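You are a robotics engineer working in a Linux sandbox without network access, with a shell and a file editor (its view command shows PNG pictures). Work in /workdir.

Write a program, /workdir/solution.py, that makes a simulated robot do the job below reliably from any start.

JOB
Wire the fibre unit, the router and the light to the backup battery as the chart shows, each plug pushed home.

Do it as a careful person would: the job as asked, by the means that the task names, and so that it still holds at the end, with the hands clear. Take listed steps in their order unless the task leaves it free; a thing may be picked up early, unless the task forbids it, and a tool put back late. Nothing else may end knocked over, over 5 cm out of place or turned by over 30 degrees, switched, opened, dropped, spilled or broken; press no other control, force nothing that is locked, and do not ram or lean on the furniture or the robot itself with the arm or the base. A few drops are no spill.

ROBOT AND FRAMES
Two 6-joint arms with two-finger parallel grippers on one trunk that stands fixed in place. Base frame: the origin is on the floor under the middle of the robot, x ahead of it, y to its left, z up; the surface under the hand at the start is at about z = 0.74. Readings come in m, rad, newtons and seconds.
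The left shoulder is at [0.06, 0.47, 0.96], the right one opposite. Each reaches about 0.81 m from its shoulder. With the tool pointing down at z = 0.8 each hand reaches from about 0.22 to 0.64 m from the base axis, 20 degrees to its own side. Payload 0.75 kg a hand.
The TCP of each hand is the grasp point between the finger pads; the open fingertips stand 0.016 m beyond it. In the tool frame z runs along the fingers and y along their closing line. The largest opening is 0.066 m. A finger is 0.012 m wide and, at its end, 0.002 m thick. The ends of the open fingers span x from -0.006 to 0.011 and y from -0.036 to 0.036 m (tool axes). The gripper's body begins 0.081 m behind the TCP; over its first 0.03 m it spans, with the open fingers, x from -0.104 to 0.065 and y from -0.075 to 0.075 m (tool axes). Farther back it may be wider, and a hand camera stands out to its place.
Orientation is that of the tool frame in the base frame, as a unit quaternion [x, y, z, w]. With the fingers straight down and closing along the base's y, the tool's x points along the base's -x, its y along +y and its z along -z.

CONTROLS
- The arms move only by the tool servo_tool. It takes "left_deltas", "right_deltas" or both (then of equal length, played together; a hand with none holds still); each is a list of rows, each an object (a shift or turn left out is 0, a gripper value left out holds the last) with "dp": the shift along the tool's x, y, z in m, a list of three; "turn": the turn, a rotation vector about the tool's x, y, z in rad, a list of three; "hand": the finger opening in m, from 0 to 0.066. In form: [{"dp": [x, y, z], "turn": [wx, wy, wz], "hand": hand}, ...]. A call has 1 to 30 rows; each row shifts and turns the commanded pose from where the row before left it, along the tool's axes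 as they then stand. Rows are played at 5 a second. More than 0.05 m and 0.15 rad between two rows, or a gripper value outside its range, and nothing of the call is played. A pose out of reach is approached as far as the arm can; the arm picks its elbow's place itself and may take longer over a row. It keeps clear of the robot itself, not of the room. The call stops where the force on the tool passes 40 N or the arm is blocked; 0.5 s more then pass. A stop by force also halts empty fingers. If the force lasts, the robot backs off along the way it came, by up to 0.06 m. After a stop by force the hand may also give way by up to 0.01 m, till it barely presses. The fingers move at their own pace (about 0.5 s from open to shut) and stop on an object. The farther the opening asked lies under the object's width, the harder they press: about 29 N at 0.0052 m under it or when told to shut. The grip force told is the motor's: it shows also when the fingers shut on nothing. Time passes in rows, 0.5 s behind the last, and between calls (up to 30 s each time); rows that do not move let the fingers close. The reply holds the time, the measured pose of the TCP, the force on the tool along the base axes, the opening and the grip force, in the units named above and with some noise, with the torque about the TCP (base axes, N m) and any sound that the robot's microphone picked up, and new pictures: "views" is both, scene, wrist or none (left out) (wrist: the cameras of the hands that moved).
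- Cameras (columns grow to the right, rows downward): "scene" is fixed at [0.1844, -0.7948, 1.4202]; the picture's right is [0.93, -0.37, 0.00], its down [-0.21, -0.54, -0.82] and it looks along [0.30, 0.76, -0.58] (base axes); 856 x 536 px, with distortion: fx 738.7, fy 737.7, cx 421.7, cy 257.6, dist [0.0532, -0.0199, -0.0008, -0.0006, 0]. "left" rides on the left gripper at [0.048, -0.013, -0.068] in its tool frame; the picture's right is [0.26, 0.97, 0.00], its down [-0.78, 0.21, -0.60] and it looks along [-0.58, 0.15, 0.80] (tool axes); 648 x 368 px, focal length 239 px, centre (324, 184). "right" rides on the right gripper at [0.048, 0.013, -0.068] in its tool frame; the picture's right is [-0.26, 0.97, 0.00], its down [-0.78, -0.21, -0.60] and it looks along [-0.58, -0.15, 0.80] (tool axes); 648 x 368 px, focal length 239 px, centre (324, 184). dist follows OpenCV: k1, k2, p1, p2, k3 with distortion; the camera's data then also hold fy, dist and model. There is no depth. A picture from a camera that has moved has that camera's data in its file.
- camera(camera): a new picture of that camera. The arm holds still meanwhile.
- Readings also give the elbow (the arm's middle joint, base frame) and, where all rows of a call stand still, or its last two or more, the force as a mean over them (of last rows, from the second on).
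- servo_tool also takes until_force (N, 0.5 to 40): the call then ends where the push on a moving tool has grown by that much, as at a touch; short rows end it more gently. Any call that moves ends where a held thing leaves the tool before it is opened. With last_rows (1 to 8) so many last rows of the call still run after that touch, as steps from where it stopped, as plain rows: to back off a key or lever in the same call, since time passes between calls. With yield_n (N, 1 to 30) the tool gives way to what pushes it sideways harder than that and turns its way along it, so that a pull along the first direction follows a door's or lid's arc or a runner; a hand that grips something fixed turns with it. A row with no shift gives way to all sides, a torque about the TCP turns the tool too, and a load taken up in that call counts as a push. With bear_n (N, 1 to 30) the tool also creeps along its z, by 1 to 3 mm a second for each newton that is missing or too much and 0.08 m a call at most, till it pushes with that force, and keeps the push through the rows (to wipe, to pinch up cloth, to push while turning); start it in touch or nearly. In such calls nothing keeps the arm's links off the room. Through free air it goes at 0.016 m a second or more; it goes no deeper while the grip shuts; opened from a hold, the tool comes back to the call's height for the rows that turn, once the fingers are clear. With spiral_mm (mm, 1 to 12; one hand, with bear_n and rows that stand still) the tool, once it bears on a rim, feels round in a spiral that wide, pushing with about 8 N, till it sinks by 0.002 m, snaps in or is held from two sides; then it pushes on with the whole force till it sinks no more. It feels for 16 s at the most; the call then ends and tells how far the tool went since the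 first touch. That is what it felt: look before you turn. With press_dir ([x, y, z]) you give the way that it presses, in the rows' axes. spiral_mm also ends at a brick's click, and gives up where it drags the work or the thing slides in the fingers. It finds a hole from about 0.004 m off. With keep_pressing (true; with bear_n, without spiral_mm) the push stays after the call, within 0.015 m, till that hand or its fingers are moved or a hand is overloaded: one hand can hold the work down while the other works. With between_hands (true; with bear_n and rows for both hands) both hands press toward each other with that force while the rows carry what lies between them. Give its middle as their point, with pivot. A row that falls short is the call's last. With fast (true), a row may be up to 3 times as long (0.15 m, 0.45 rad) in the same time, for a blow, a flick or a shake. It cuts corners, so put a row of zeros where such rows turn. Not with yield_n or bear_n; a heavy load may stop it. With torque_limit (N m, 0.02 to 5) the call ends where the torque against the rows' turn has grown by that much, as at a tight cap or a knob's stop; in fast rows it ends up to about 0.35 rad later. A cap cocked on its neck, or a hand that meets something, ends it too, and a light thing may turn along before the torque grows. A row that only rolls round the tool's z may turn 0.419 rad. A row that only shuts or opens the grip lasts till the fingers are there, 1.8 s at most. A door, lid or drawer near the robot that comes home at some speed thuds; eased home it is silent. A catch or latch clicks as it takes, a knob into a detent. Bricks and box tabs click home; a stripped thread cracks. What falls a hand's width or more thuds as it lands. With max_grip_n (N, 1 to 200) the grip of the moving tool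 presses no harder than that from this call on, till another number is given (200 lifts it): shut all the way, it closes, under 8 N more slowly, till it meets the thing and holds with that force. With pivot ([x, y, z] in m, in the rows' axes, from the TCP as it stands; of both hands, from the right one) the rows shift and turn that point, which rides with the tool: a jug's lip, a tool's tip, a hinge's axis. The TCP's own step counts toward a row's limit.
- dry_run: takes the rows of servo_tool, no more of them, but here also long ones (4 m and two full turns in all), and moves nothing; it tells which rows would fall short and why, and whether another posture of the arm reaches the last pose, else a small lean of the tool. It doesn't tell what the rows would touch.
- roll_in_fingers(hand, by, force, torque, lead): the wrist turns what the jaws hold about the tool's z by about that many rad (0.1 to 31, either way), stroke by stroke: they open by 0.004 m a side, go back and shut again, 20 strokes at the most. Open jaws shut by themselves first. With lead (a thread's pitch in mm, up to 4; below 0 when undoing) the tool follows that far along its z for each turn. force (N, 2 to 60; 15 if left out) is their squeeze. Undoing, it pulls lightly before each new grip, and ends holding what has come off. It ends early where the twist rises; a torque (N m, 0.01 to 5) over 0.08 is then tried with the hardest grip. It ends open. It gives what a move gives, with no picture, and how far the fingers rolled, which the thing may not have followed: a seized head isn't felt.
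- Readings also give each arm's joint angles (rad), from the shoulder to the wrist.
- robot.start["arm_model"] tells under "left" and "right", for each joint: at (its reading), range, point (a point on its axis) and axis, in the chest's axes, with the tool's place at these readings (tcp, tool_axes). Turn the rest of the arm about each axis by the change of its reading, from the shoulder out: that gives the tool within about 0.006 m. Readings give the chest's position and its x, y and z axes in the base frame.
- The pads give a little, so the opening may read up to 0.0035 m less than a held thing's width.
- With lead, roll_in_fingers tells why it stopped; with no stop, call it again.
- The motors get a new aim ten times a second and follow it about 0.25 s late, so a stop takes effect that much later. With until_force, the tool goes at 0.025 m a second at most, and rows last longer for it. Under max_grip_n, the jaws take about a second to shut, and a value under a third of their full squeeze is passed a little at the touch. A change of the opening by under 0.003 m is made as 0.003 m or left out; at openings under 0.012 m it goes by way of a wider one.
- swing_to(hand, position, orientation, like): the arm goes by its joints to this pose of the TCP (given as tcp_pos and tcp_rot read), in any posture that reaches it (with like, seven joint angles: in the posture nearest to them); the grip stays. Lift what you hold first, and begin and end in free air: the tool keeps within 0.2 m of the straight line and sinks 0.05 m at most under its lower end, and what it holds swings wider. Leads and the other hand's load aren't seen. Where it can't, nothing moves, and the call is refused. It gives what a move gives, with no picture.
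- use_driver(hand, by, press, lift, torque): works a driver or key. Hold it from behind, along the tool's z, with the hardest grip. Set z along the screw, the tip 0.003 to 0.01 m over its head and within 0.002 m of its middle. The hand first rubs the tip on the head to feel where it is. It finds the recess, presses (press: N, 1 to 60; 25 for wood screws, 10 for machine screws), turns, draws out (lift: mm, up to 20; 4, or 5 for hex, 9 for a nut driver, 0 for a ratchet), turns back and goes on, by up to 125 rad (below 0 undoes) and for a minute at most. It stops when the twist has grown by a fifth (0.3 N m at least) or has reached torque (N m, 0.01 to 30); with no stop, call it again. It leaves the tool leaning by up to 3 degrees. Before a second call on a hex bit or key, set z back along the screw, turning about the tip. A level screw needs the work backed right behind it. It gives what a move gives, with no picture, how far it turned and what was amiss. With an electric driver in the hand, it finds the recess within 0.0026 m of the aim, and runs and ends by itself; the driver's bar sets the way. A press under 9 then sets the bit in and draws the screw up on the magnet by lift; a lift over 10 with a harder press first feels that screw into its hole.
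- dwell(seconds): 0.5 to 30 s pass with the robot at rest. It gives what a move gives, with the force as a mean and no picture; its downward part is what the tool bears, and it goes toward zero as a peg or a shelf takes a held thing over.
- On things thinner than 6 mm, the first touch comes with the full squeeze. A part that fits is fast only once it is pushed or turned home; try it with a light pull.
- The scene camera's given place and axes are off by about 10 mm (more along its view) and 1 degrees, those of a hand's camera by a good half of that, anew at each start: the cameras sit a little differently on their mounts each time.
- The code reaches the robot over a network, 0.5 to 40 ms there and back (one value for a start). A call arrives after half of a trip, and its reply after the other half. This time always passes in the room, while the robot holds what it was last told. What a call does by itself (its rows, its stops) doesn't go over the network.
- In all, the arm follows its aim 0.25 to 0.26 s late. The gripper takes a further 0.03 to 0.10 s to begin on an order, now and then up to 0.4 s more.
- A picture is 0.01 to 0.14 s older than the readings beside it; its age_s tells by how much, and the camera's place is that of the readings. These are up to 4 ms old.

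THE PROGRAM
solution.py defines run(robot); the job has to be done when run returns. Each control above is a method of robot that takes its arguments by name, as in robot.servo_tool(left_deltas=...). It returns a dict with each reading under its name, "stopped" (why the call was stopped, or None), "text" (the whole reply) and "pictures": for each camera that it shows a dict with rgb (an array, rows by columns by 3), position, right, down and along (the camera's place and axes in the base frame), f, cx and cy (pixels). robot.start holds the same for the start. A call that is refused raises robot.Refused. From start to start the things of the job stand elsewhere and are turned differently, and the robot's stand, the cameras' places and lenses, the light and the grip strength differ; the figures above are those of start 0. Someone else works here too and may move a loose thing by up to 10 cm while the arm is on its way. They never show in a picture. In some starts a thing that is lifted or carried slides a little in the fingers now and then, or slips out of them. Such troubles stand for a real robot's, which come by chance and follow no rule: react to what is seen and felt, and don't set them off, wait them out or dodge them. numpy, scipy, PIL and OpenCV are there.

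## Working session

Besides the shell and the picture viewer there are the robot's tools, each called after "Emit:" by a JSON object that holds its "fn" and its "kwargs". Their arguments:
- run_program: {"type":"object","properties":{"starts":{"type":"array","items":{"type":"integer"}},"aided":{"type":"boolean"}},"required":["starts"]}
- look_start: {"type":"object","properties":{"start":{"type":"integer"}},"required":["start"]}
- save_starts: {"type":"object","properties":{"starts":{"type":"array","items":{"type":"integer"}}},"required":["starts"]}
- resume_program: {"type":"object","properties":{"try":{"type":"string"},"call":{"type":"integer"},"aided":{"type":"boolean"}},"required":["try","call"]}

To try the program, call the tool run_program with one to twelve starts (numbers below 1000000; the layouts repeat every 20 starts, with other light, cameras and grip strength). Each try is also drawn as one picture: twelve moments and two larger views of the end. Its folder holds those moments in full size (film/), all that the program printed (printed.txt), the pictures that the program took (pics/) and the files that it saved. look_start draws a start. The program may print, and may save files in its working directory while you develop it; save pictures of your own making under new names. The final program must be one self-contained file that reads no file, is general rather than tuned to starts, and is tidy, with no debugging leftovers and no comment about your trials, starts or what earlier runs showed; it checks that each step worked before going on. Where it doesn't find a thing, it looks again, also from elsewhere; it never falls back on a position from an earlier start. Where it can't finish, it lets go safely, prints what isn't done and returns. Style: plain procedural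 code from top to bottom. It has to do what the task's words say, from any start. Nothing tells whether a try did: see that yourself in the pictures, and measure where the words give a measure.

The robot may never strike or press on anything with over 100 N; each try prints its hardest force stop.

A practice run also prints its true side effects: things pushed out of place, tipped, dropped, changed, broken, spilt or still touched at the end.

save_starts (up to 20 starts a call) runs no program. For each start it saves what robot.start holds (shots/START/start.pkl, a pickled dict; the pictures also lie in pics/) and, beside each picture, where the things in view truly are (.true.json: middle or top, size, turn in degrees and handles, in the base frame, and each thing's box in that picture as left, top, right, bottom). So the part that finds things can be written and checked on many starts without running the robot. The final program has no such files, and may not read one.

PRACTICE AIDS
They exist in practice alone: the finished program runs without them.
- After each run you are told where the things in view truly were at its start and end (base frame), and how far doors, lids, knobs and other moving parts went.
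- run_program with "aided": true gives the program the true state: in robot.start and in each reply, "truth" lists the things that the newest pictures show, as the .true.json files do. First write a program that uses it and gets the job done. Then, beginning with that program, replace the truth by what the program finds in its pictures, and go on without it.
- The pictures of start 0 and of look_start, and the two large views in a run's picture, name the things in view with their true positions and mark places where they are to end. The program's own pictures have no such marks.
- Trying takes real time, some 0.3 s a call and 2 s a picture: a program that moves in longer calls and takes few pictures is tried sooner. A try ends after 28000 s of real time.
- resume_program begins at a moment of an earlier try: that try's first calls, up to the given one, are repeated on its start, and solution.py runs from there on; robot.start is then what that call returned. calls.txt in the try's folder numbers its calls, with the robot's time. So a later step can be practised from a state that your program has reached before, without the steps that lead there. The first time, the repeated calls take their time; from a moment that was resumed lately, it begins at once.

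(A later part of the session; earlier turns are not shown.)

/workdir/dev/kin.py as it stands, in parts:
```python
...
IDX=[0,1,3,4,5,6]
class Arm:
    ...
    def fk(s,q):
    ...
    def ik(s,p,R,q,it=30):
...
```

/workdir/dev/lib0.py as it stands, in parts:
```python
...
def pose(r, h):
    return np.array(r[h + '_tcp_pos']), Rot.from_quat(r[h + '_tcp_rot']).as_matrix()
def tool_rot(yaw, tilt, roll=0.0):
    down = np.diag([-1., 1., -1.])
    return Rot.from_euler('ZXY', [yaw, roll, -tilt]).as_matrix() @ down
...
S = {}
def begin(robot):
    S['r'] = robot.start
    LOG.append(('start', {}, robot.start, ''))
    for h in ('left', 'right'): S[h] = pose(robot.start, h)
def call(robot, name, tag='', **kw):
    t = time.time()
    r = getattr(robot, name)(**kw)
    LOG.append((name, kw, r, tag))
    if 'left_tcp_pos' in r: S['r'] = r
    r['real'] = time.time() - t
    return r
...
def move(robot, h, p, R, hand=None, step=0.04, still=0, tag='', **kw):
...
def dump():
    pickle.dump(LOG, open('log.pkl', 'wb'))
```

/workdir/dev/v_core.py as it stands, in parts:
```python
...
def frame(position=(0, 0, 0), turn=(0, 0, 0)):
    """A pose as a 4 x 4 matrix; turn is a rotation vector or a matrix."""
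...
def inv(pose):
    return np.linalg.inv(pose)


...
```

View /workdir/tmp/a.png

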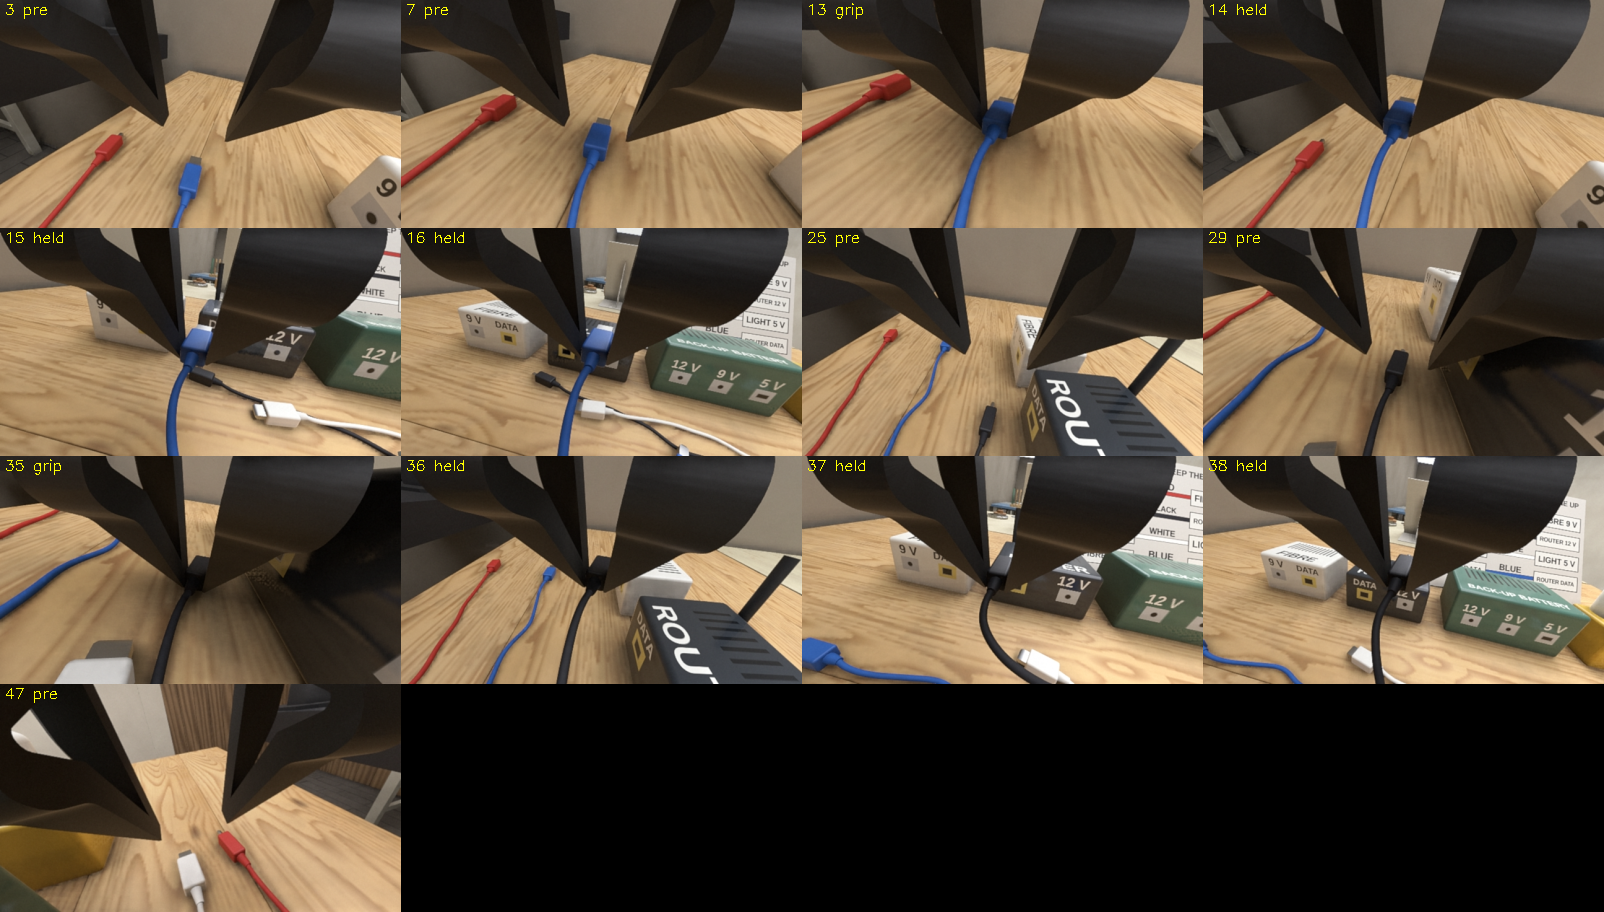

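```bash
cd /workdir/dev; cat > armmodel2.py <<'E'
import pickle,sys
from fing import *
from kin import Arm,IDX
from scipy.optimize import least_squares
O=pickle.load(open('/workdir/tmp/armfit.pkl','rb'))
for st,h in((0,'right'),(1,'left'),(1,'right'),(14,'right')):
    D=[o for o in O if o['st']==st and o['h']==h and o['f']['share']>.8]
    A=Arm(dict(arm_model=D[0]['start'],**{'chest position':D[0]['r']['chest position']}),h)
    L=pickle.load(open(f'/workdir/runs/003_start{st}/log.pkl','rb'))
    Q=[(r['clock'],np.array(r[h+'_joint angles'])[IDX]) for n,kw,r,t in L if h+'_joint angles' in r]
    def last(o):
        i=[k for k,(c,q) in enumerate(Q) if c==o['r']['clock']][0];return Q[i][1]-Q[i-1][1]
    def res(x,raw=False):
        row=frame(x[:3],[0,0,x[3]]);out=[]
        for o in D:
            q=np.array(o['r'][h+'_joint angles'])[IDX];p,R,J=A.fk(q)
            dq=x[4:10]+x[10:16]*np.tanh(last(o)/.02)
            p2,R2,_=A.fk(q+dq)
            T=frame(p2,R2)@inv(frame(p,R))@o['tool']
            est=inv(row)@T   # tool in row frame
            e=np.r_[est[:3,3]-o['true'][:3,3],Rotation.from_matrix(est[:3,:3]@o['true'][:3,:3].T).as_rotvec()]
            if raw:out.append(np.r_[e*([1e3]*3+[57.3]*3),np.degrees(np.linalg.solve(J,-e)),np.degrees(last(o))]);continue
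            C=np.linalg.inv(o['f']['information']+np.eye(6)*1e2)*4+np.diag(np.square([.0007]*3+[.003]*3))
            out.append(np.linalg.solve(np.linalg.cholesky(C),e))
        if raw:return np.array(out)
        return np.r_[np.concatenate(out),x[4:10]/.05,x[10:16]/.01,x[3]/.01,(x[2]-.74)/.01]
    s=least_squares(res,np.r_[.52,0,.74,np.zeros(13)]);e=res(s.x,True)
    print(st,h,'dq',np.degrees(s.x[4:10]).round(1),'play',np.degrees(s.x[10:16]).round(2),'rms',e.std(0)[:6].round(2))
    if st==1 and h=='left':print(e.round(1))
E
python3 armmodel2.py
```

```text
0 right dq [-0.4 -0.4  0.   1.5 -2.2  4.8] play [-0.04  0.02 -0.01 -0.04  0.02 -0.03] rms [1.35 1.49 1.27 0.29 0.38 0.66]
1 left dq [-0.8 -0.3  0.   2.4 -0.3  2.7] play [ 0.02  0.01  0.05  0.01  0.05 -0.11] rms [1.34 3.02 1.01 0.43 0.42 0.86]
[[  -3.3    0.9   -0.1   -0.5    0.5    0.6    0.2    0.5   -0.4   -1.1   -0.2    0.3  -23.7  -24.5   61.2  -19.1  -54.1   -8.1]
 [  -1.1    0.5   -0.8    0.2   -0.4    0.    -0.3    0.2   -0.5    0.8    0.5   -0.8    9.3   -9.3  -10.7   74.4   24.8  -68.1]
 [  -0.6    0.6    1.1    0.2    1.    -0.2    0.3    0.3    0.4   -3.9    0.1    4.4    0.    13.1    1.8  -56.1  -20.7   54.4]
 [  -0.9    0.6   -0.3    0.1   -0.2   -0.    -0.1    0.1   -0.3    0.4    0.2   -0.4    8.8   -6.5  -10.6   49.9   24.3  -37.6]
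 [   0.1    0.9    0.5   -0.     0.4   -0.5    0.3    0.2   -0.1   -0.8    0.3    1.4   -0.9   13.3   -2.6  -31.1  -12.2   30.4]
 [  -1.2    0.9    0.4   -0.1   -0.    -0.2   -0.     0.4   -0.5    0.     0.4    0.1    8.2   -7.3   -4.6   23.5   12.8  -21.3]
 [  -0.6    0.8   -0.7   -0.1   -0.5   -0.2   -0.1    0.2   -0.7    1.2    0.7   -1.    -6.1   11.2   -5.2   -8.6  -12.2   -0.6]
 [  -1.6    1.2    1.2   -0.2    0.    -0.4    0.     0.6   -0.8   -0.2    0.5    0.4    8.4   -3.4   -8.3   15.6   17.4  -10.1]
 [  -1.2   -0.3   -0.2   -0.    -0.4   -0.3   -0.2    0.2   -0.6    0.6    0.5   -0.4   -2.9   13.2  -11.   -11.4   -1.9   18. ]
 [  -1.9   -1.7    1.9    0.2    0.2    0.3   -0.3   -0.1    0.7   -0.2   -0.9   -0.2    5.8   -5.7   -2.2   13.7    7.3  -22.5]
 [  -0.8   -1.3   -0.     0.1   -0.3    0.1   -0.3   -0.1    0.1    0.5   -0.1   -0.6   -3.4   10.1   -5.3  -13.1   -9.6   11.6]
 [   0.5    1.6    2.6    0.2    0.6    0.1    0.3    0.2    0.4    0.5   -1.1   -0.8  -14.5  -19.    32.    66.7  -13.4 -141.7]
 [   0.4    0.5    2.3    0.2    0.4   -0.1    0.2    0.1    0.5    0.1   -1.    -0.2    8.6    9.2  -19.8   -9.8    4.6   18.6]
 [   2.7  -11.1    0.     1.5    0.5    3.1   -1.6   -2.4    4.4   -2.5   -5.    -0.7    0.2  -19.    36.   -69.7   -7.5  138.6]
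 [   0.8    1.3    0.4   -0.3    0.4   -0.5    0.3    0.3   -0.3   -0.2    0.4    0.9    8.8   11.   -19.9    4.2   11.4    3.4]]
1 right dq [ 0.4  0.9 -1.5 -2.7  0.4 -2.7] play [-0.01 -0.02 -0.02  0.01  0.02  0.02] rms [1.14 1.17 1.8  0.2  0.67 0.29]
14 right dq [-0.3 -0.2  0.2  0.8  0.   1. ] play [-0.   -0.01 -0.02  0.03  0.02  0.01] rms [1.76 0.88 0.46 0.14 0.25 0.19]
```

```bash
cd /workdir
cat > dev/e4.py <<'E'
def run(robot):
    begin(robot)
    for h, s in (('left', 1), ('right', -1)):
        o = 'right' if h == 'left' else 'left'
        move(robot, o, [0.30, -s * 0.33, 1.0], tool_rot(0, 0))
        A = Arm(robot.start, h)
        for p in ([0.46, s * 0.05, 0.86], [0.42, s * 0.3, 0.84]):
            r = move(robot, h, p, tool_rot(0, 0.5), still=3)
            q0, e = A.ik(*S[h], np.array(r[h + '_joint angles'])[IDX])
            sg = np.array([1, -1, 1, -1, 1, 1])
            for d in [10,20,30,40,50,50,45,40,30,20,15,10,5,0,-5,-10,-15,-20,-20,-15,-10,0,10,15,20,25,30,32,34,36,38,40]:
                pp, R, _ = A.fk(q0 + sg * d * 1e-3)
                r = move(robot, h, pp, R, still=0, tag='j')
                q, e = A.ik(*pose(r, h), q0)
                print(h, d, ((q - q0) * sg * 1e3).round(1), r[h + '_contact_force'], file=OUT)
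            r = call(robot, 'dwell', seconds=5)
            q, e = A.ik(*pose(r, h), q0)
            print(h, 'dwell', ((q - q0) * sg * 1e3).round(1), q0, file=OUT)
    dump()
E
cat dev/kin.py dev/lib0.py dev/e4.py > solution.py
```

```text
(no output)
```

Emit:
{"fn": "run_program", "kwargs": {"starts": [0,1], "aided": true}}

```text
start 0: the program ran to its end; ended at 130 s after 138 calls; force stops 0; side effects: none; picture: runs/005_start0/film.png
truly, at the start (base frame, m): blue lead middle [0.396, 0.12, 0.743]; blue plug middle [0.381, 0.257, 0.746], turned 6.0 degrees; blue plug middle [0.411, -0.016, 0.746], turned -174.0 degrees; black lead middle [0.436, -0.028, 0.743]; black plug middle [0.468, 0.114, 0.746], turned -12.0 degrees; black plug middle [0.405, -0.171, 0.746], turned 168.0 degrees; red lead middle [0.337, 0.008, 0.742]; red plug middle [0.289, 0.26, 0.746], turned 11.0 degrees; red plug middle [0.384, -0.243, 0.746], turned -169.0 degrees; white lead middle [0.44, -0.108, 0.744]; white plug middle [0.439, 0.037, 0.747], turned 6.0 degrees; white plug middle [0.427, -0.253, 0.746], turned 173.0 degrees
truly, at the end (base frame, m): blue lead middle [0.396, 0.12, 0.743]; blue plug middle [0.381, 0.257, 0.746], turned 6.0 degrees; blue plug middle [0.411, -0.016, 0.746], turned -174.0 degrees; black lead middle [0.436, -0.028, 0.743]; black plug middle [0.468, 0.114, 0.746], turned -12.0 degrees; black plug middle [0.405, -0.171, 0.746], turned 168.0 degrees; red lead middle [0.337, 0.008, 0.742]; red plug middle [0.289, 0.26, 0.746], turned 11.0 degrees; red plug middle [0.384, -0.243, 0.746], turned -169.0 degrees; white lead middle [0.44, -0.108, 0.744]; white plug middle [0.439, 0.037, 0.747], turned 6.0 degrees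; white plug middle [0.427, -0.253, 0.746], turned 173.0 degrees; wiring chart middle [0.77, -0.206, 0.873], turned -80.0 degrees

start 1: the program ran to its end; ended at 131 s after 138 calls; force stops 0; side effects: none; picture: runs/005_start1/film.png
truly, at the start (base frame, m): blue lead middle [0.471, 0.06, 0.743]; blue plug middle [0.468, 0.197, 0.746], turned 2.0 degrees; blue plug middle [0.466, -0.078, 0.746], turned 176.0 degrees; black lead middle [0.44, -0.104, 0.743]; black plug middle [0.453, 0.041, 0.746], turned -4.0 degrees; black plug middle [0.424, -0.249, 0.746], turned 174.0 degrees; red lead middle [0.389, 0.066, 0.742]; red plug middle [0.429, 0.319, 0.746], turned -9.0 degrees; red plug middle [0.348, -0.186, 0.746], turned 171.0 degrees; white lead middle [0.465, -0.295, 0.743]; white plug middle [0.494, -0.152, 0.746], turned -11.0 degrees; white plug middle [0.437, -0.437, 0.746], turned 169.0 degrees
truly, at the end (base frame, m): blue lead middle [0.471, 0.06, 0.743]; blue plug middle [0.468, 0.197, 0.746], turned 2.0 degrees; blue plug middle [0.466, -0.078, 0.746], turned 176.0 degrees; black lead middle [0.44, -0.104, 0.743]; black plug middle [0.453, 0.041, 0.746], turned -4.0 degrees; black plug middle [0.424, -0.249, 0.746], turned 174.0 degrees; red lead middle [0.389, 0.066, 0.742]; red plug middle [0.429, 0.319, 0.746], turned -9.0 degrees; red plug middle [0.348, -0.186, 0.746], turned 171.0 degrees; white lead middle [0.465, -0.295, 0.743]; white plug middle [0.494, -0.152, 0.746], turned -11.0 degrees; white plug middle [0.437, -0.437, 0.746], turned 169.0 degrees
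```

```bash
cd /workdir; sed -n 1,66p runs/005_start0/out.txt | cut -c1-110; grep dwell runs/005_start*/out.txt | cut -c1-150
```

```text
left 10 [ 8.7  8.5  0.7 11.5  5.3 13.7] [2.6, -1.5, 1.2]
left 20 [15.3  8.  12.8 14.1 13.8 18.2] [3.7, -4.4, -0.6]
left 30 [28.6 10.6 19.8 27.7 30.7 31.1] [5.6, -7.6, -1.4]
left 40 [36.6 10.2 30.3 37.1 35.1 41.1] [7.4, -10.8, -3.0]
left 50 [48.3 18.9 41.3 49.2 48.7 49.8] [8.2, -10.9, -3.5]
left 50 [49.3 19.7 43.6 50.5 49.8 51.5] [8.0, -12.0, -3.7]
left 45 [49.5 19.9 43.2 50.4 50.4 51.4] [3.0, -4.3, -3.6]
left 40 [41.6 19.7 40.6 36.4 50.5 37.9] [-2.7, 3.0, -2.9]
left 30 [32.6 19.2 35.4 34.2 34.3 32.9] [-3.3, 2.3, -0.5]
left 20 [22.3 18.7 23.  20.  27.8 22.6] [-5.4, 7.3, -0.7]
left 15 [20.  17.3 14.4 18.4 29.  19.7] [-7.1, 8.4, 0.8]
left 10 [13.7 18.  14.2 12.9 12.7 18.4] [-1.4, 1.8, 1.2]
left 5 [ 9.7 18.4 15.2 12.3 10.4 14.9] [-7.1, 10.1, 2.1]
left 0 [ 2.2 11.6  7.1  2.4  3.8  1.7] [-7.7, 9.1, 1.3]
left -5 [-1.5  5.8 -0.4 -1.9  3.  -2.4] [-7.8, 10.2, 1.1]
left -10 [-5.9 -0.7 -8.7 -8.4  3.2 -6.4] [-8.7, 10.0, 1.8]
left -15 [ -9.5  -7.  -15.8 -16.1   0.9 -11.5] [-8.7, 9.6, 1.9]
left -20 [-16.1  -7.8 -17.1 -17.4 -16.9 -16.9] [-2.6, 2.3, 2.1]
left -20 [-16.1  -8.7 -18.5 -17.5 -16.5 -17.1] [-1.8, 1.7, 2.8]
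left -15 [-15.7  -9.8 -19.8 -16.6 -14.3 -16.8] [-0.1, 0.8, 1.8]
left -10 [-13.   -8.9 -19.1 -17.2  -4.2 -16.8] [-4.0, 4.2, -0.8]
left 0 [ -3.6  -9.2 -18.2 -10.5   6.9 -10.4] [2.0, -1.1, 0.4]
left 10 [ 6.8 -7.3  0.5  3.1  6.8  8.4] [7.3, -7.6, -1.6]
left 15 [12.7 -7.6  3.2  6.6 16.3 12.4] [5.4, -7.5, -2.0]
left 20 [18.4 -5.5  9.9 15.1 22.4 17.8] [6.9, -9.0, -3.9]
left 25 [21.6 -5.7 14.  16.6 24.5 22.3] [8.6, -11.1, -4.2]
left 30 [27.4 -1.2 19.9 23.5 31.  24.1] [5.7, -9.1, -3.9]
left 32 [27.5  0.8 22.9 23.8 30.1 24.8] [7.6, -10.7, -3.4]
left 34 [30.4  3.4 25.3 27.3 33.4 30.8] [8.4, -11.0, -3.8]
left 36 [32.8  4.7 26.5 29.9 33.9 34.3] [7.2, -9.1, -3.8]
left 38 [34.1  6.5 29.3 34.  34.7 37.8] [8.8, -11.5, -3.3]
left 40 [34.8  8.5 31.3 34.8 36.8 38.3] [7.9, -11.6, -3.9]
left dwell [34.9 11.5 34.8 34.9 36.  36.7] [ 0.9438  0.7108  1.2468 -0.5013  0.9383  1.1935]
left 10 [ 6.3 -9.7  6.1  8.1 -4.3 14.7] [8.3, -4.1, -4.8]
left 20 [15.   4.7 15.4  5.8  7.   9.7] [6.6, -3.9, -5.9]
left 30 [25.1 11.3 22.1 16.9 20.8 18.2] [7.1, -3.6, -5.3]
left 40 [32.8 24.2 35.8 23.2 26.9 28.1] [7.5, -4.4, -4.0]
left 50 [46.2 31.2 41.6 37.1 42.1 39.6] [7.9, -3.7, -4.3]
left 50 [46.8 31.8 42.5 37.7 42.1 40.8] [6.7, -3.6, -3.9]
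left 45 [45.3 32.3 42.6 44.2 38.3 43.9] [5.7, -4.6, -2.1]
left 40 [41.3 32.4 42.6 33.2 38.7 42.4] [0.8, -2.5, -1.9]
left 30 [29.7 32.9 39.  24.9 22.9 30.8] [-2.6, 2.3, 1.5]
left 20 [23.7 32.1 29.  25.3 21.  26.3] [-6.8, 2.8, 1.6]
left 15 [19.3 29.6 25.1 17.7 15.4 20.4] [-7.1, 2.7, 2.8]
left 10 [10.4 25.1 22.6  9.3 -0.3 12.2] [-6.0, 2.6, 3.0]
left 5 [ 5.1 20.8 16.7 -3.1 -2.1 -1.9] [-7.1, 3.7, 2.2]
left 0 [ 3.6 16.6 11.3  0.1 -3.2  5.8] [-6.1, 2.7, 3.0]
left -5 [-0.8  8.9  2.9 -7.8 -2.5  0.2] [-7.1, 3.7, 1.7]
left -10 [ -5.8   6.7  -1.  -16.1  -6.7  -9.4] [-6.9, 3.0, 1.8]
left -15 [-10.5   2.4  -4.7 -20.  -11.9 -12.1] [-6.7, 3.0, 1.3]
left -20 [-13.2  -3.8 -11.9 -31.4 -14.9 -22.4] [-6.7, 3.7, 3.2]
left -20 [-12.6  -3.8 -11.3 -23.6 -15.9 -14.4] [-7.1, 3.9, 2.2]
left -15 [-12.8  -4.3 -12.5 -25.1 -15.5 -16.2] [-1.5, 0.8, 2.4]
left -10 [-11.3  -5.3 -13.7 -23.7 -13.8 -18. ] [-0.9, 1.0, 0.5]
left 0 [ -4.4  -4.3  -5.8 -16.5 -11.2 -14.6] [4.6, -1.8, -1.4]
left 10 [ 7.2 -3.8  5.7  1.7 -0.9 12.3] [7.2, -2.5, -4.7]
left 15 [13.9 -1.6 13.1 11.7  3.2 21.6] [7.5, -4.3, -3.7]
left 20 [15.2  6.7 20.7 14.7  2.3 19.4] [7.8, -3.4, -4.7]
left 25 [23.2  9.3 20.2 20.1 17.8 30.2] [7.1, -4.0, -5.1]
left 30 [24.8 13.5 25.5 16.3 16.5 20.6] [7.7, -3.4, -4.6]
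left 32 [25.5 18.2 29.7 20.5 16.6 25. ] [6.8, -2.8, -5.1]
left 34 [25.6 18.7 30.5 21.  16.4 25.7] [6.4, -3.3, -4.9]
left 36 [28.7 22.2 32.  16.6 23.  20.8] [7.5, -3.7, -4.9]
left 38 [32.3 23.3 34.8 21.9 25.3 28.8] [7.9, -3.8, -4.6]
left 40 [33.5 27.6 36.9 18.6 27.4 26.3] [7.0, -3.1, -4.6]
left dwell [35.6 30.  39.7 22.4 31.3 28.8] [ 0.5716  0.2001  2.2281 -0.7641  0.3836  1.24  ]
runs/005_start0/out.txt:left dwell [34.9 11.5 34.8 34.9 36.  36.7] [ 0.9438  0.7108  1.2468 -0.5013  0.9383  1.1935]
runs/005_start0/out.txt:left dwell [35.6 30.  39.7 22.4 31.3 28.8] [ 0.5716  0.2001  2.2281 -0.7641  0.3836  1.24  ]
runs/005_start0/out.txt:right dwell [38.7  4.5 33.5 39.3 43.1 36.1] [ 0.9438  0.7103  1.2472 -0.5014  0.9382  1.1937]
runs/005_start0/out.txt:right dwell [37.  18.3 37.1 41.1 30.8 46.3] [ 0.5717  0.1995  2.2284 -0.764   0.3837  1.2399]
runs/005_start1/out.txt:left dwell [35.5 17.7 41.7 30.9 32.8 36.3] [ 0.944   0.7105  1.2469 -0.5014  0.9384  1.1936]
runs/005_start1/out.txt:left dwell [36.  26.4 36.2 27.6 31.4 27.7] [ 0.572   0.1994  2.2286 -0.7641  0.384   1.24  ]
runs/005_start1/out.txt:right dwell [35.7 12.6 42.7 38.8 33.7 39.6] [ 0.9436  0.7101  1.2477 -0.5015  0.9378  1.1934]
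runs/005_start1/out.txt:right dwell [35.3 22.8 36.6 23.2 34.1 25.1] [ 0.5711  0.1996  2.2283 -0.7637  0.3835  1.239 ]
```

```bash
cd /workdir/dev; python3 - <<'E'
import pickle,numpy as np
from kin import *
L=pickle.load(open('../runs/005_start0/log.pkl','rb'))
A=Arm(L[0][2],'left');sg=np.array([1,-1,1,-1,1,1]);q0=np.array([0.5716,0.2001,2.2281,-0.7641,0.3836,1.24])
for n,kw,r,t in L[37:70]:
    q=np.array(r['left_joint angles'])[IDX];p,R,J=A.fk(q)
    e=np.r_[np.array(r['left_tcp_pos'])-p,(Rot.from_quat(r['left_tcp_rot'])*Rot.from_matrix(R).inv()).as_rotvec()]
    qc=A.ik(*r['cmd'],q0)[0] if 'cmd' in r else q
    print(((qc-q0)*sg*1e3).round(0)[0],((q-q0)*sg*1e3).round(0),(e*1e3).round(1),((r['left_tcp_pos']-r['cmd'][0])*1e3).round(1) if 'cmd' in r else '',r['clock'])
print(L[40][2]['text'])
E
```

```text
10.0 [  6. -11.   4.   6.  -2.  11.] [-0.3 -0.   0.  -2.3 -0.7  0.5] [ 0.6 -1.  -6.3] 36.1
20.0 [14.  5. 15.  4.  5.  8.] [-0.3  0.3 -0.3  2.   0.6  0.2] [ 0.6 -1.1 -4.8] 37.0
30.0 [25. 12. 23. 18. 19. 20.] [ 0.1  0.2 -0.1  1.4  0.7  0.1] [ 1.2 -0.9 -5.3] 37.7
40.0 [32. 24. 36. 23. 26. 29.] [-0.  -0.1  0.1  0.9 -0.1 -1.2] [ 0.6 -0.3 -5.2] 38.5
50.0 [44. 32. 43. 37. 40. 38.] [-0.  -0.5 -0.   0.5 -0.   0.3] [ 1.1 -1.2 -5.2] 39.2
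50.0 [46. 32. 43. 37. 40. 38.] [ 0.   0.2 -0.   0.5 -0.   2.3] [ 0.8 -1.2 -5.2] 39.9
45.0 [44. 32. 43. 48. 38. 48.] [-0.3 -0.5  0.  -0.4  1.  -1.7] [-0.2 -1.1 -4. ] 40.6
40.0 [41. 32. 43. 34. 37. 41.] [ 0.   0.2  0.1 -0.3  0.1  2.5] [-2.2  0.3 -3.8] 41.4
30.0 [28. 32. 39. 25. 23. 29.] [-0.2 -0.6  0.3 -1.7 -0.7  0.1] [-2.7  0.5 -1.4] 42.1
20.0 [23. 32. 29. 20. 21. 20.] [ 0.3 -0.   0.2 -0.4 -2.1  1. ] [-2.2  0.2  2.4] 42.8
15.0 [20. 29. 25. 18. 16. 20.] [ 0.2  0.2  0.2 -1.3 -0.5  1.2] [-2.5 -0.1  3. ] 43.5
10.0 [ 9. 25. 22.  6.  0.  8.] [-0.1 -0.2 -0.  -0.4 -0.8 -0.1] [-2.3 -0.3  2.7] 44.3
5.0 [ 4. 22. 16. -3. -2. -3.] [-0.5 -0.1 -0.7  0.1  1.6  0.1] [-2.5 -0.   2.9] 45.0
-0.0 [ 2. 17. 11. -3. -2.  3.] [-0.1 -0.5 -0.1 -0.4 -0.9 -1.9] [-2.6 -0.5  3.5] 45.7
-5.0 [-1.  8.  3. -7. -4.  1.] [ 0.   0.2  0.2  0.5 -0.   0.6] [-2.3 -0.3  3.1] 46.4
-10.0 [ -7.   6.  -1. -17.  -7. -10.] [-0.  -0.3  0.2 -0.1 -0.8 -1. ] [-2.6 -0.2  3.8] 47.2
-15.0 [-12.   3.  -4. -22. -12. -15.] [ 0.1 -0.5 -0.  -0.5 -0.7 -0.3] [-3.  -0.1  3.8] 47.9
-20.0 [-13.  -4. -11. -27. -14. -20.] [ 0.2 -0.3  0.2 -2.8  0.2  1.2] [-3.2 -1.1  3.7] 48.6
-20.0 [-13.  -4. -13. -27. -14. -20.] [-0.3  0.  -0.3 -1.7 -0.5  1.2] [-3.  -1.2  3.8] 49.3
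-15.0 [-13.  -4. -13. -26. -16. -18.] [-0.1  0.3 -0.3  0.3  0.5  1.1] [-0.7 -1.3  3.3] 50.1
-10.0 [-13.  -4. -13. -27. -16. -24.] [-0.1 -0.1 -0.3  0.9  0.2  2.2] [ 1.4 -1.7  2.6] 50.8
-0.0 [ -5.  -4.  -4. -14. -12. -11.] [ 0.3 -0.4  0.2  0.1 -0.1 -1.4] [ 1.9 -1.9 -0.3] 51.6
10.0 [ 7. -4.  6.  6. -2. 15.] [-0.2  0.1 -0.1 -0.6  1.5  1.4] [ 0.6 -1.3 -4.2] 52.3
15.0 [14. -2. 13. 13.  3. 22.] [-0.   0.1  0.  -0.7  0.3  0.9] [-0.4 -1.3 -5.7] 53.1
20.0 [14.  6. 20. 13.  3. 18.] [-0.2 -0.3  0.1 -0.6 -0.8 -1.4] [-0.2 -0.8 -5. ] 53.9
25.0 [21. 10. 20. 16. 16. 22.] [-0.3 -0.1 -0.3  0.2 -0.3  2.9] [ 0.4 -0.9 -4.8] 54.6
30.0 [25. 13. 25. 18. 17. 22.] [-0.1  0.1 -0.  -0.9  0.5  0.2] [ 0.5 -1.  -5.3] 55.3
32.0 [25. 18. 29. 20. 17. 24.] [-0.2 -0.  -0.1 -0.5  0.1 -0. ] [ 0.5 -0.6 -4.7] 56.1
34.0 [25. 18. 30. 20. 17. 24.] [-0.1 -0.1  0.1 -1.  -0.7 -0. ] [ 1.1 -0.5 -5. ] 56.8
36.0 [28. 22. 32. 20. 24. 24.] [-0.2 -0.4 -0.1 -1.4  0.9 -1.2] [ 0.5 -0.4 -4.6] 57.5
38.0 [32. 24. 34. 20. 26. 25.] [-0.2  0.2 -0.5 -0.7  0.4  1.5] [ 0.1 -0.5 -5.1] 58.2
40.0 [34. 27. 37. 20. 26. 25.] [ 0.1  0.5  0.1 -0.7  0.4  3.5] [ 0.1 -0.5 -4.4] 59.0
35.0 [35. 29. 39. 20. 33. 27.] [ 0.1 -0.3  0.2 -1.3 -1.5 -1.4]  64.5
clock: 38.5
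left_tcp_pos: [0.4049, 0.3005, 0.8397]
left_tcp_rot: [0.01, 0.97, 0.012, 0.243]
left_contact_force: [7.5, -4.4, -4.0]
left_torque: [-0.23, -0.02, -0.11]
left_grip_width: 0.0659
left_grip_force: 0.0
left_joint angles: [0.604, 0.176, 0.0, 2.264, -0.787, 0.41, 1.269]
left_elbow: [0.151, 0.4071, 1.2449]
right_tcp_pos: [0.2988, -0.3302, 0.9996]
right_tcp_rot: [0.002, 1.0, -0.001, -0.003]
right_contact_force: [1.8, 0.8, -0.3]
right_torque: [-0.01, 0.02, -0.02]
right_grip_width: 0.0659
right_grip_force: 0.1
right_joint angles: [0.529, -0.244, 0.0, 2.039, 0.002, 1.354, 0.532]
right_elbow: [0.047, -0.4773, 1.2651]
left joints allow a turn about the tool's z of: [4.363, -1.745]
chest position: [0.0, 0.0, 0.9599]
chest axes: [[1.0, 0.0, 0.0], [0.0, 1.0, 0.0], [0.0, 0.0, 1.0]]
```

```bash
cd /workdir/dev
python3 - <<'E'
import pickle,numpy as np
L=pickle.load(open('../runs/004_start0/log.pkl','rb'))
for n,kw,r,t in L:
    if n=='camera': print(r.keys(), r['text'][:300]);break
for i,(n,kw,r,t) in enumerate(L):
    if r.get('stopped'): print(i,r['stopped']);
print([t for t in L[3][2]['truth']][:3])
E
cat fing2.py | head -30
```

```text
dict_keys(['stopped', 'text', 'taken', 'truth', 'pictures', 'real']) taken
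11 stopped in row 5 (left hand): the force on the tool passed its limit at 40 N (the readings are from after the stop); the commanded pose is now the measured one
33 stopped in row 4 (left hand): the force on the tool passed its limit at 40 N (the readings are from after the stop); the commanded pose is now the measured one
57 stopped in row 1 (right hand): the force on the tool passed its limit at 53 N (the readings are from after the stop); the commanded pose is now the measured one
77 stopped in row 4 (right hand): the force on the tool passed its limit at 40 N (the readings are from after the stop); the commanded pose is now the measured one
[{'name': 'blue lead', 'centre': [0.396, 0.12, 0.743], 'corners': [[0.383, 0.234, 0.746], [0.409, 0.007, 0.746], [0.409, 0.007, 0.746], [0.383, 0.234, 0.746]], 'top_z': 0.746}, {'name': 'blue plug', 'centre': [0.381, 0.257, 0.746], 'size': [0.016, 0.013, 0.051], 'yaw': 6.0, 'tilt': 90, 'foot_top_z': [0.74, 0.753]}, {'name': 'blue plug', 'centre': [0.411, -0.016, 0.746], 'size': [0.016, 0.013, 0.051], 'yaw': -174.0, 'tilt': 90, 'foot_top_z': [0.74, 0.753]}]
from fing import *
from scipy.optimize import minimize
m,PP=pickle.load(open('/workdir/tmp/fing.pkl','rb'))
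G=[];k=0
for st in(0,1,4,14):
    L=pickle.load(open(f'/workdir/runs/003_start{st}/log.pkl','rb'))
    for h in NOM:
        G+=[(r['pictures'][h],r[h+'_grip_width'],PP[k]) for n,kw,r,t in L if t=='fing' and h in r['pictures'] and r[h+'_grip_width']>.01];k+=1
def parts(x,w):
    o=fingers(m,w);a=np.arange(12)*np.pi/6
    for s in(-1,1):
        c=[(x[0]+x[2]*np.cos(t),s*(w/2+y),x[1]+x[2]*np.sin(t)) for t in a for y in(x[4],x[3])]+[(xx,s*(w/2+y),z) for xx,z,y0 in((m[5],-.03,m[8]),(m[5]-.008,-.075,2*m[8])) for y in(y0,.02)]
        o.append((np.array(c),0.))
    return o
def mask(x,p,w,P,st=4,mg=0):
    u,v=np.meshgrid(np.arange(0,648,st),np.arange(0,368,st));d=np.stack([(u-323.5)/238.6,(v-183.5)/238.6,u*0+1],-1).reshape(-1,3);Q=inv(P);pts=carry(Q,d)
    return np.any([covered(Q[:3,3],f,pts,mg) for f in parts(x,w)],0).reshape(u.shape)
def cost(x):
    c=0
    for p,w,P in G[1::4]+G[2::4]:
        M=mask(x,p,w,P,5);g=p['rgb'][::5,::5].astype(float);g=g[...,0];dark=g<55;wood=(g>100)
        c+=(M&wood).sum()+(~M&dark)[15:,:].sum()*1.0+.3*M.sum()
    return c
x=np.array([.02,-.055,.012,.02,.006]);s=minimize(cost,x,method='Nelder-Mead',options=dict(maxfev=300,initial_simplex=x+np.r_[np.zeros((1,5)),np.eye(5)*.003]));print(s.x,s.fun,cost(x));x=s.x
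o=[]
for p,w,P in [G[i] for i in(2,6,9,14,19,26)]:
    im=(255*(p['rgb'][:,:,::-1]/255.)**.6).astype(np.uint8).copy();M=mask(x,p,w,P,1).astype(np.uint8);im[(cv2.dilate(M,np.ones((3,3)))-M)>0]=(0,255,0);o.append(im)
cv2.imwrite('/workdir/tmp/a.png',np.vstack([np.hstack(o[i:i+2]) for i in(0,2,4)]))
```

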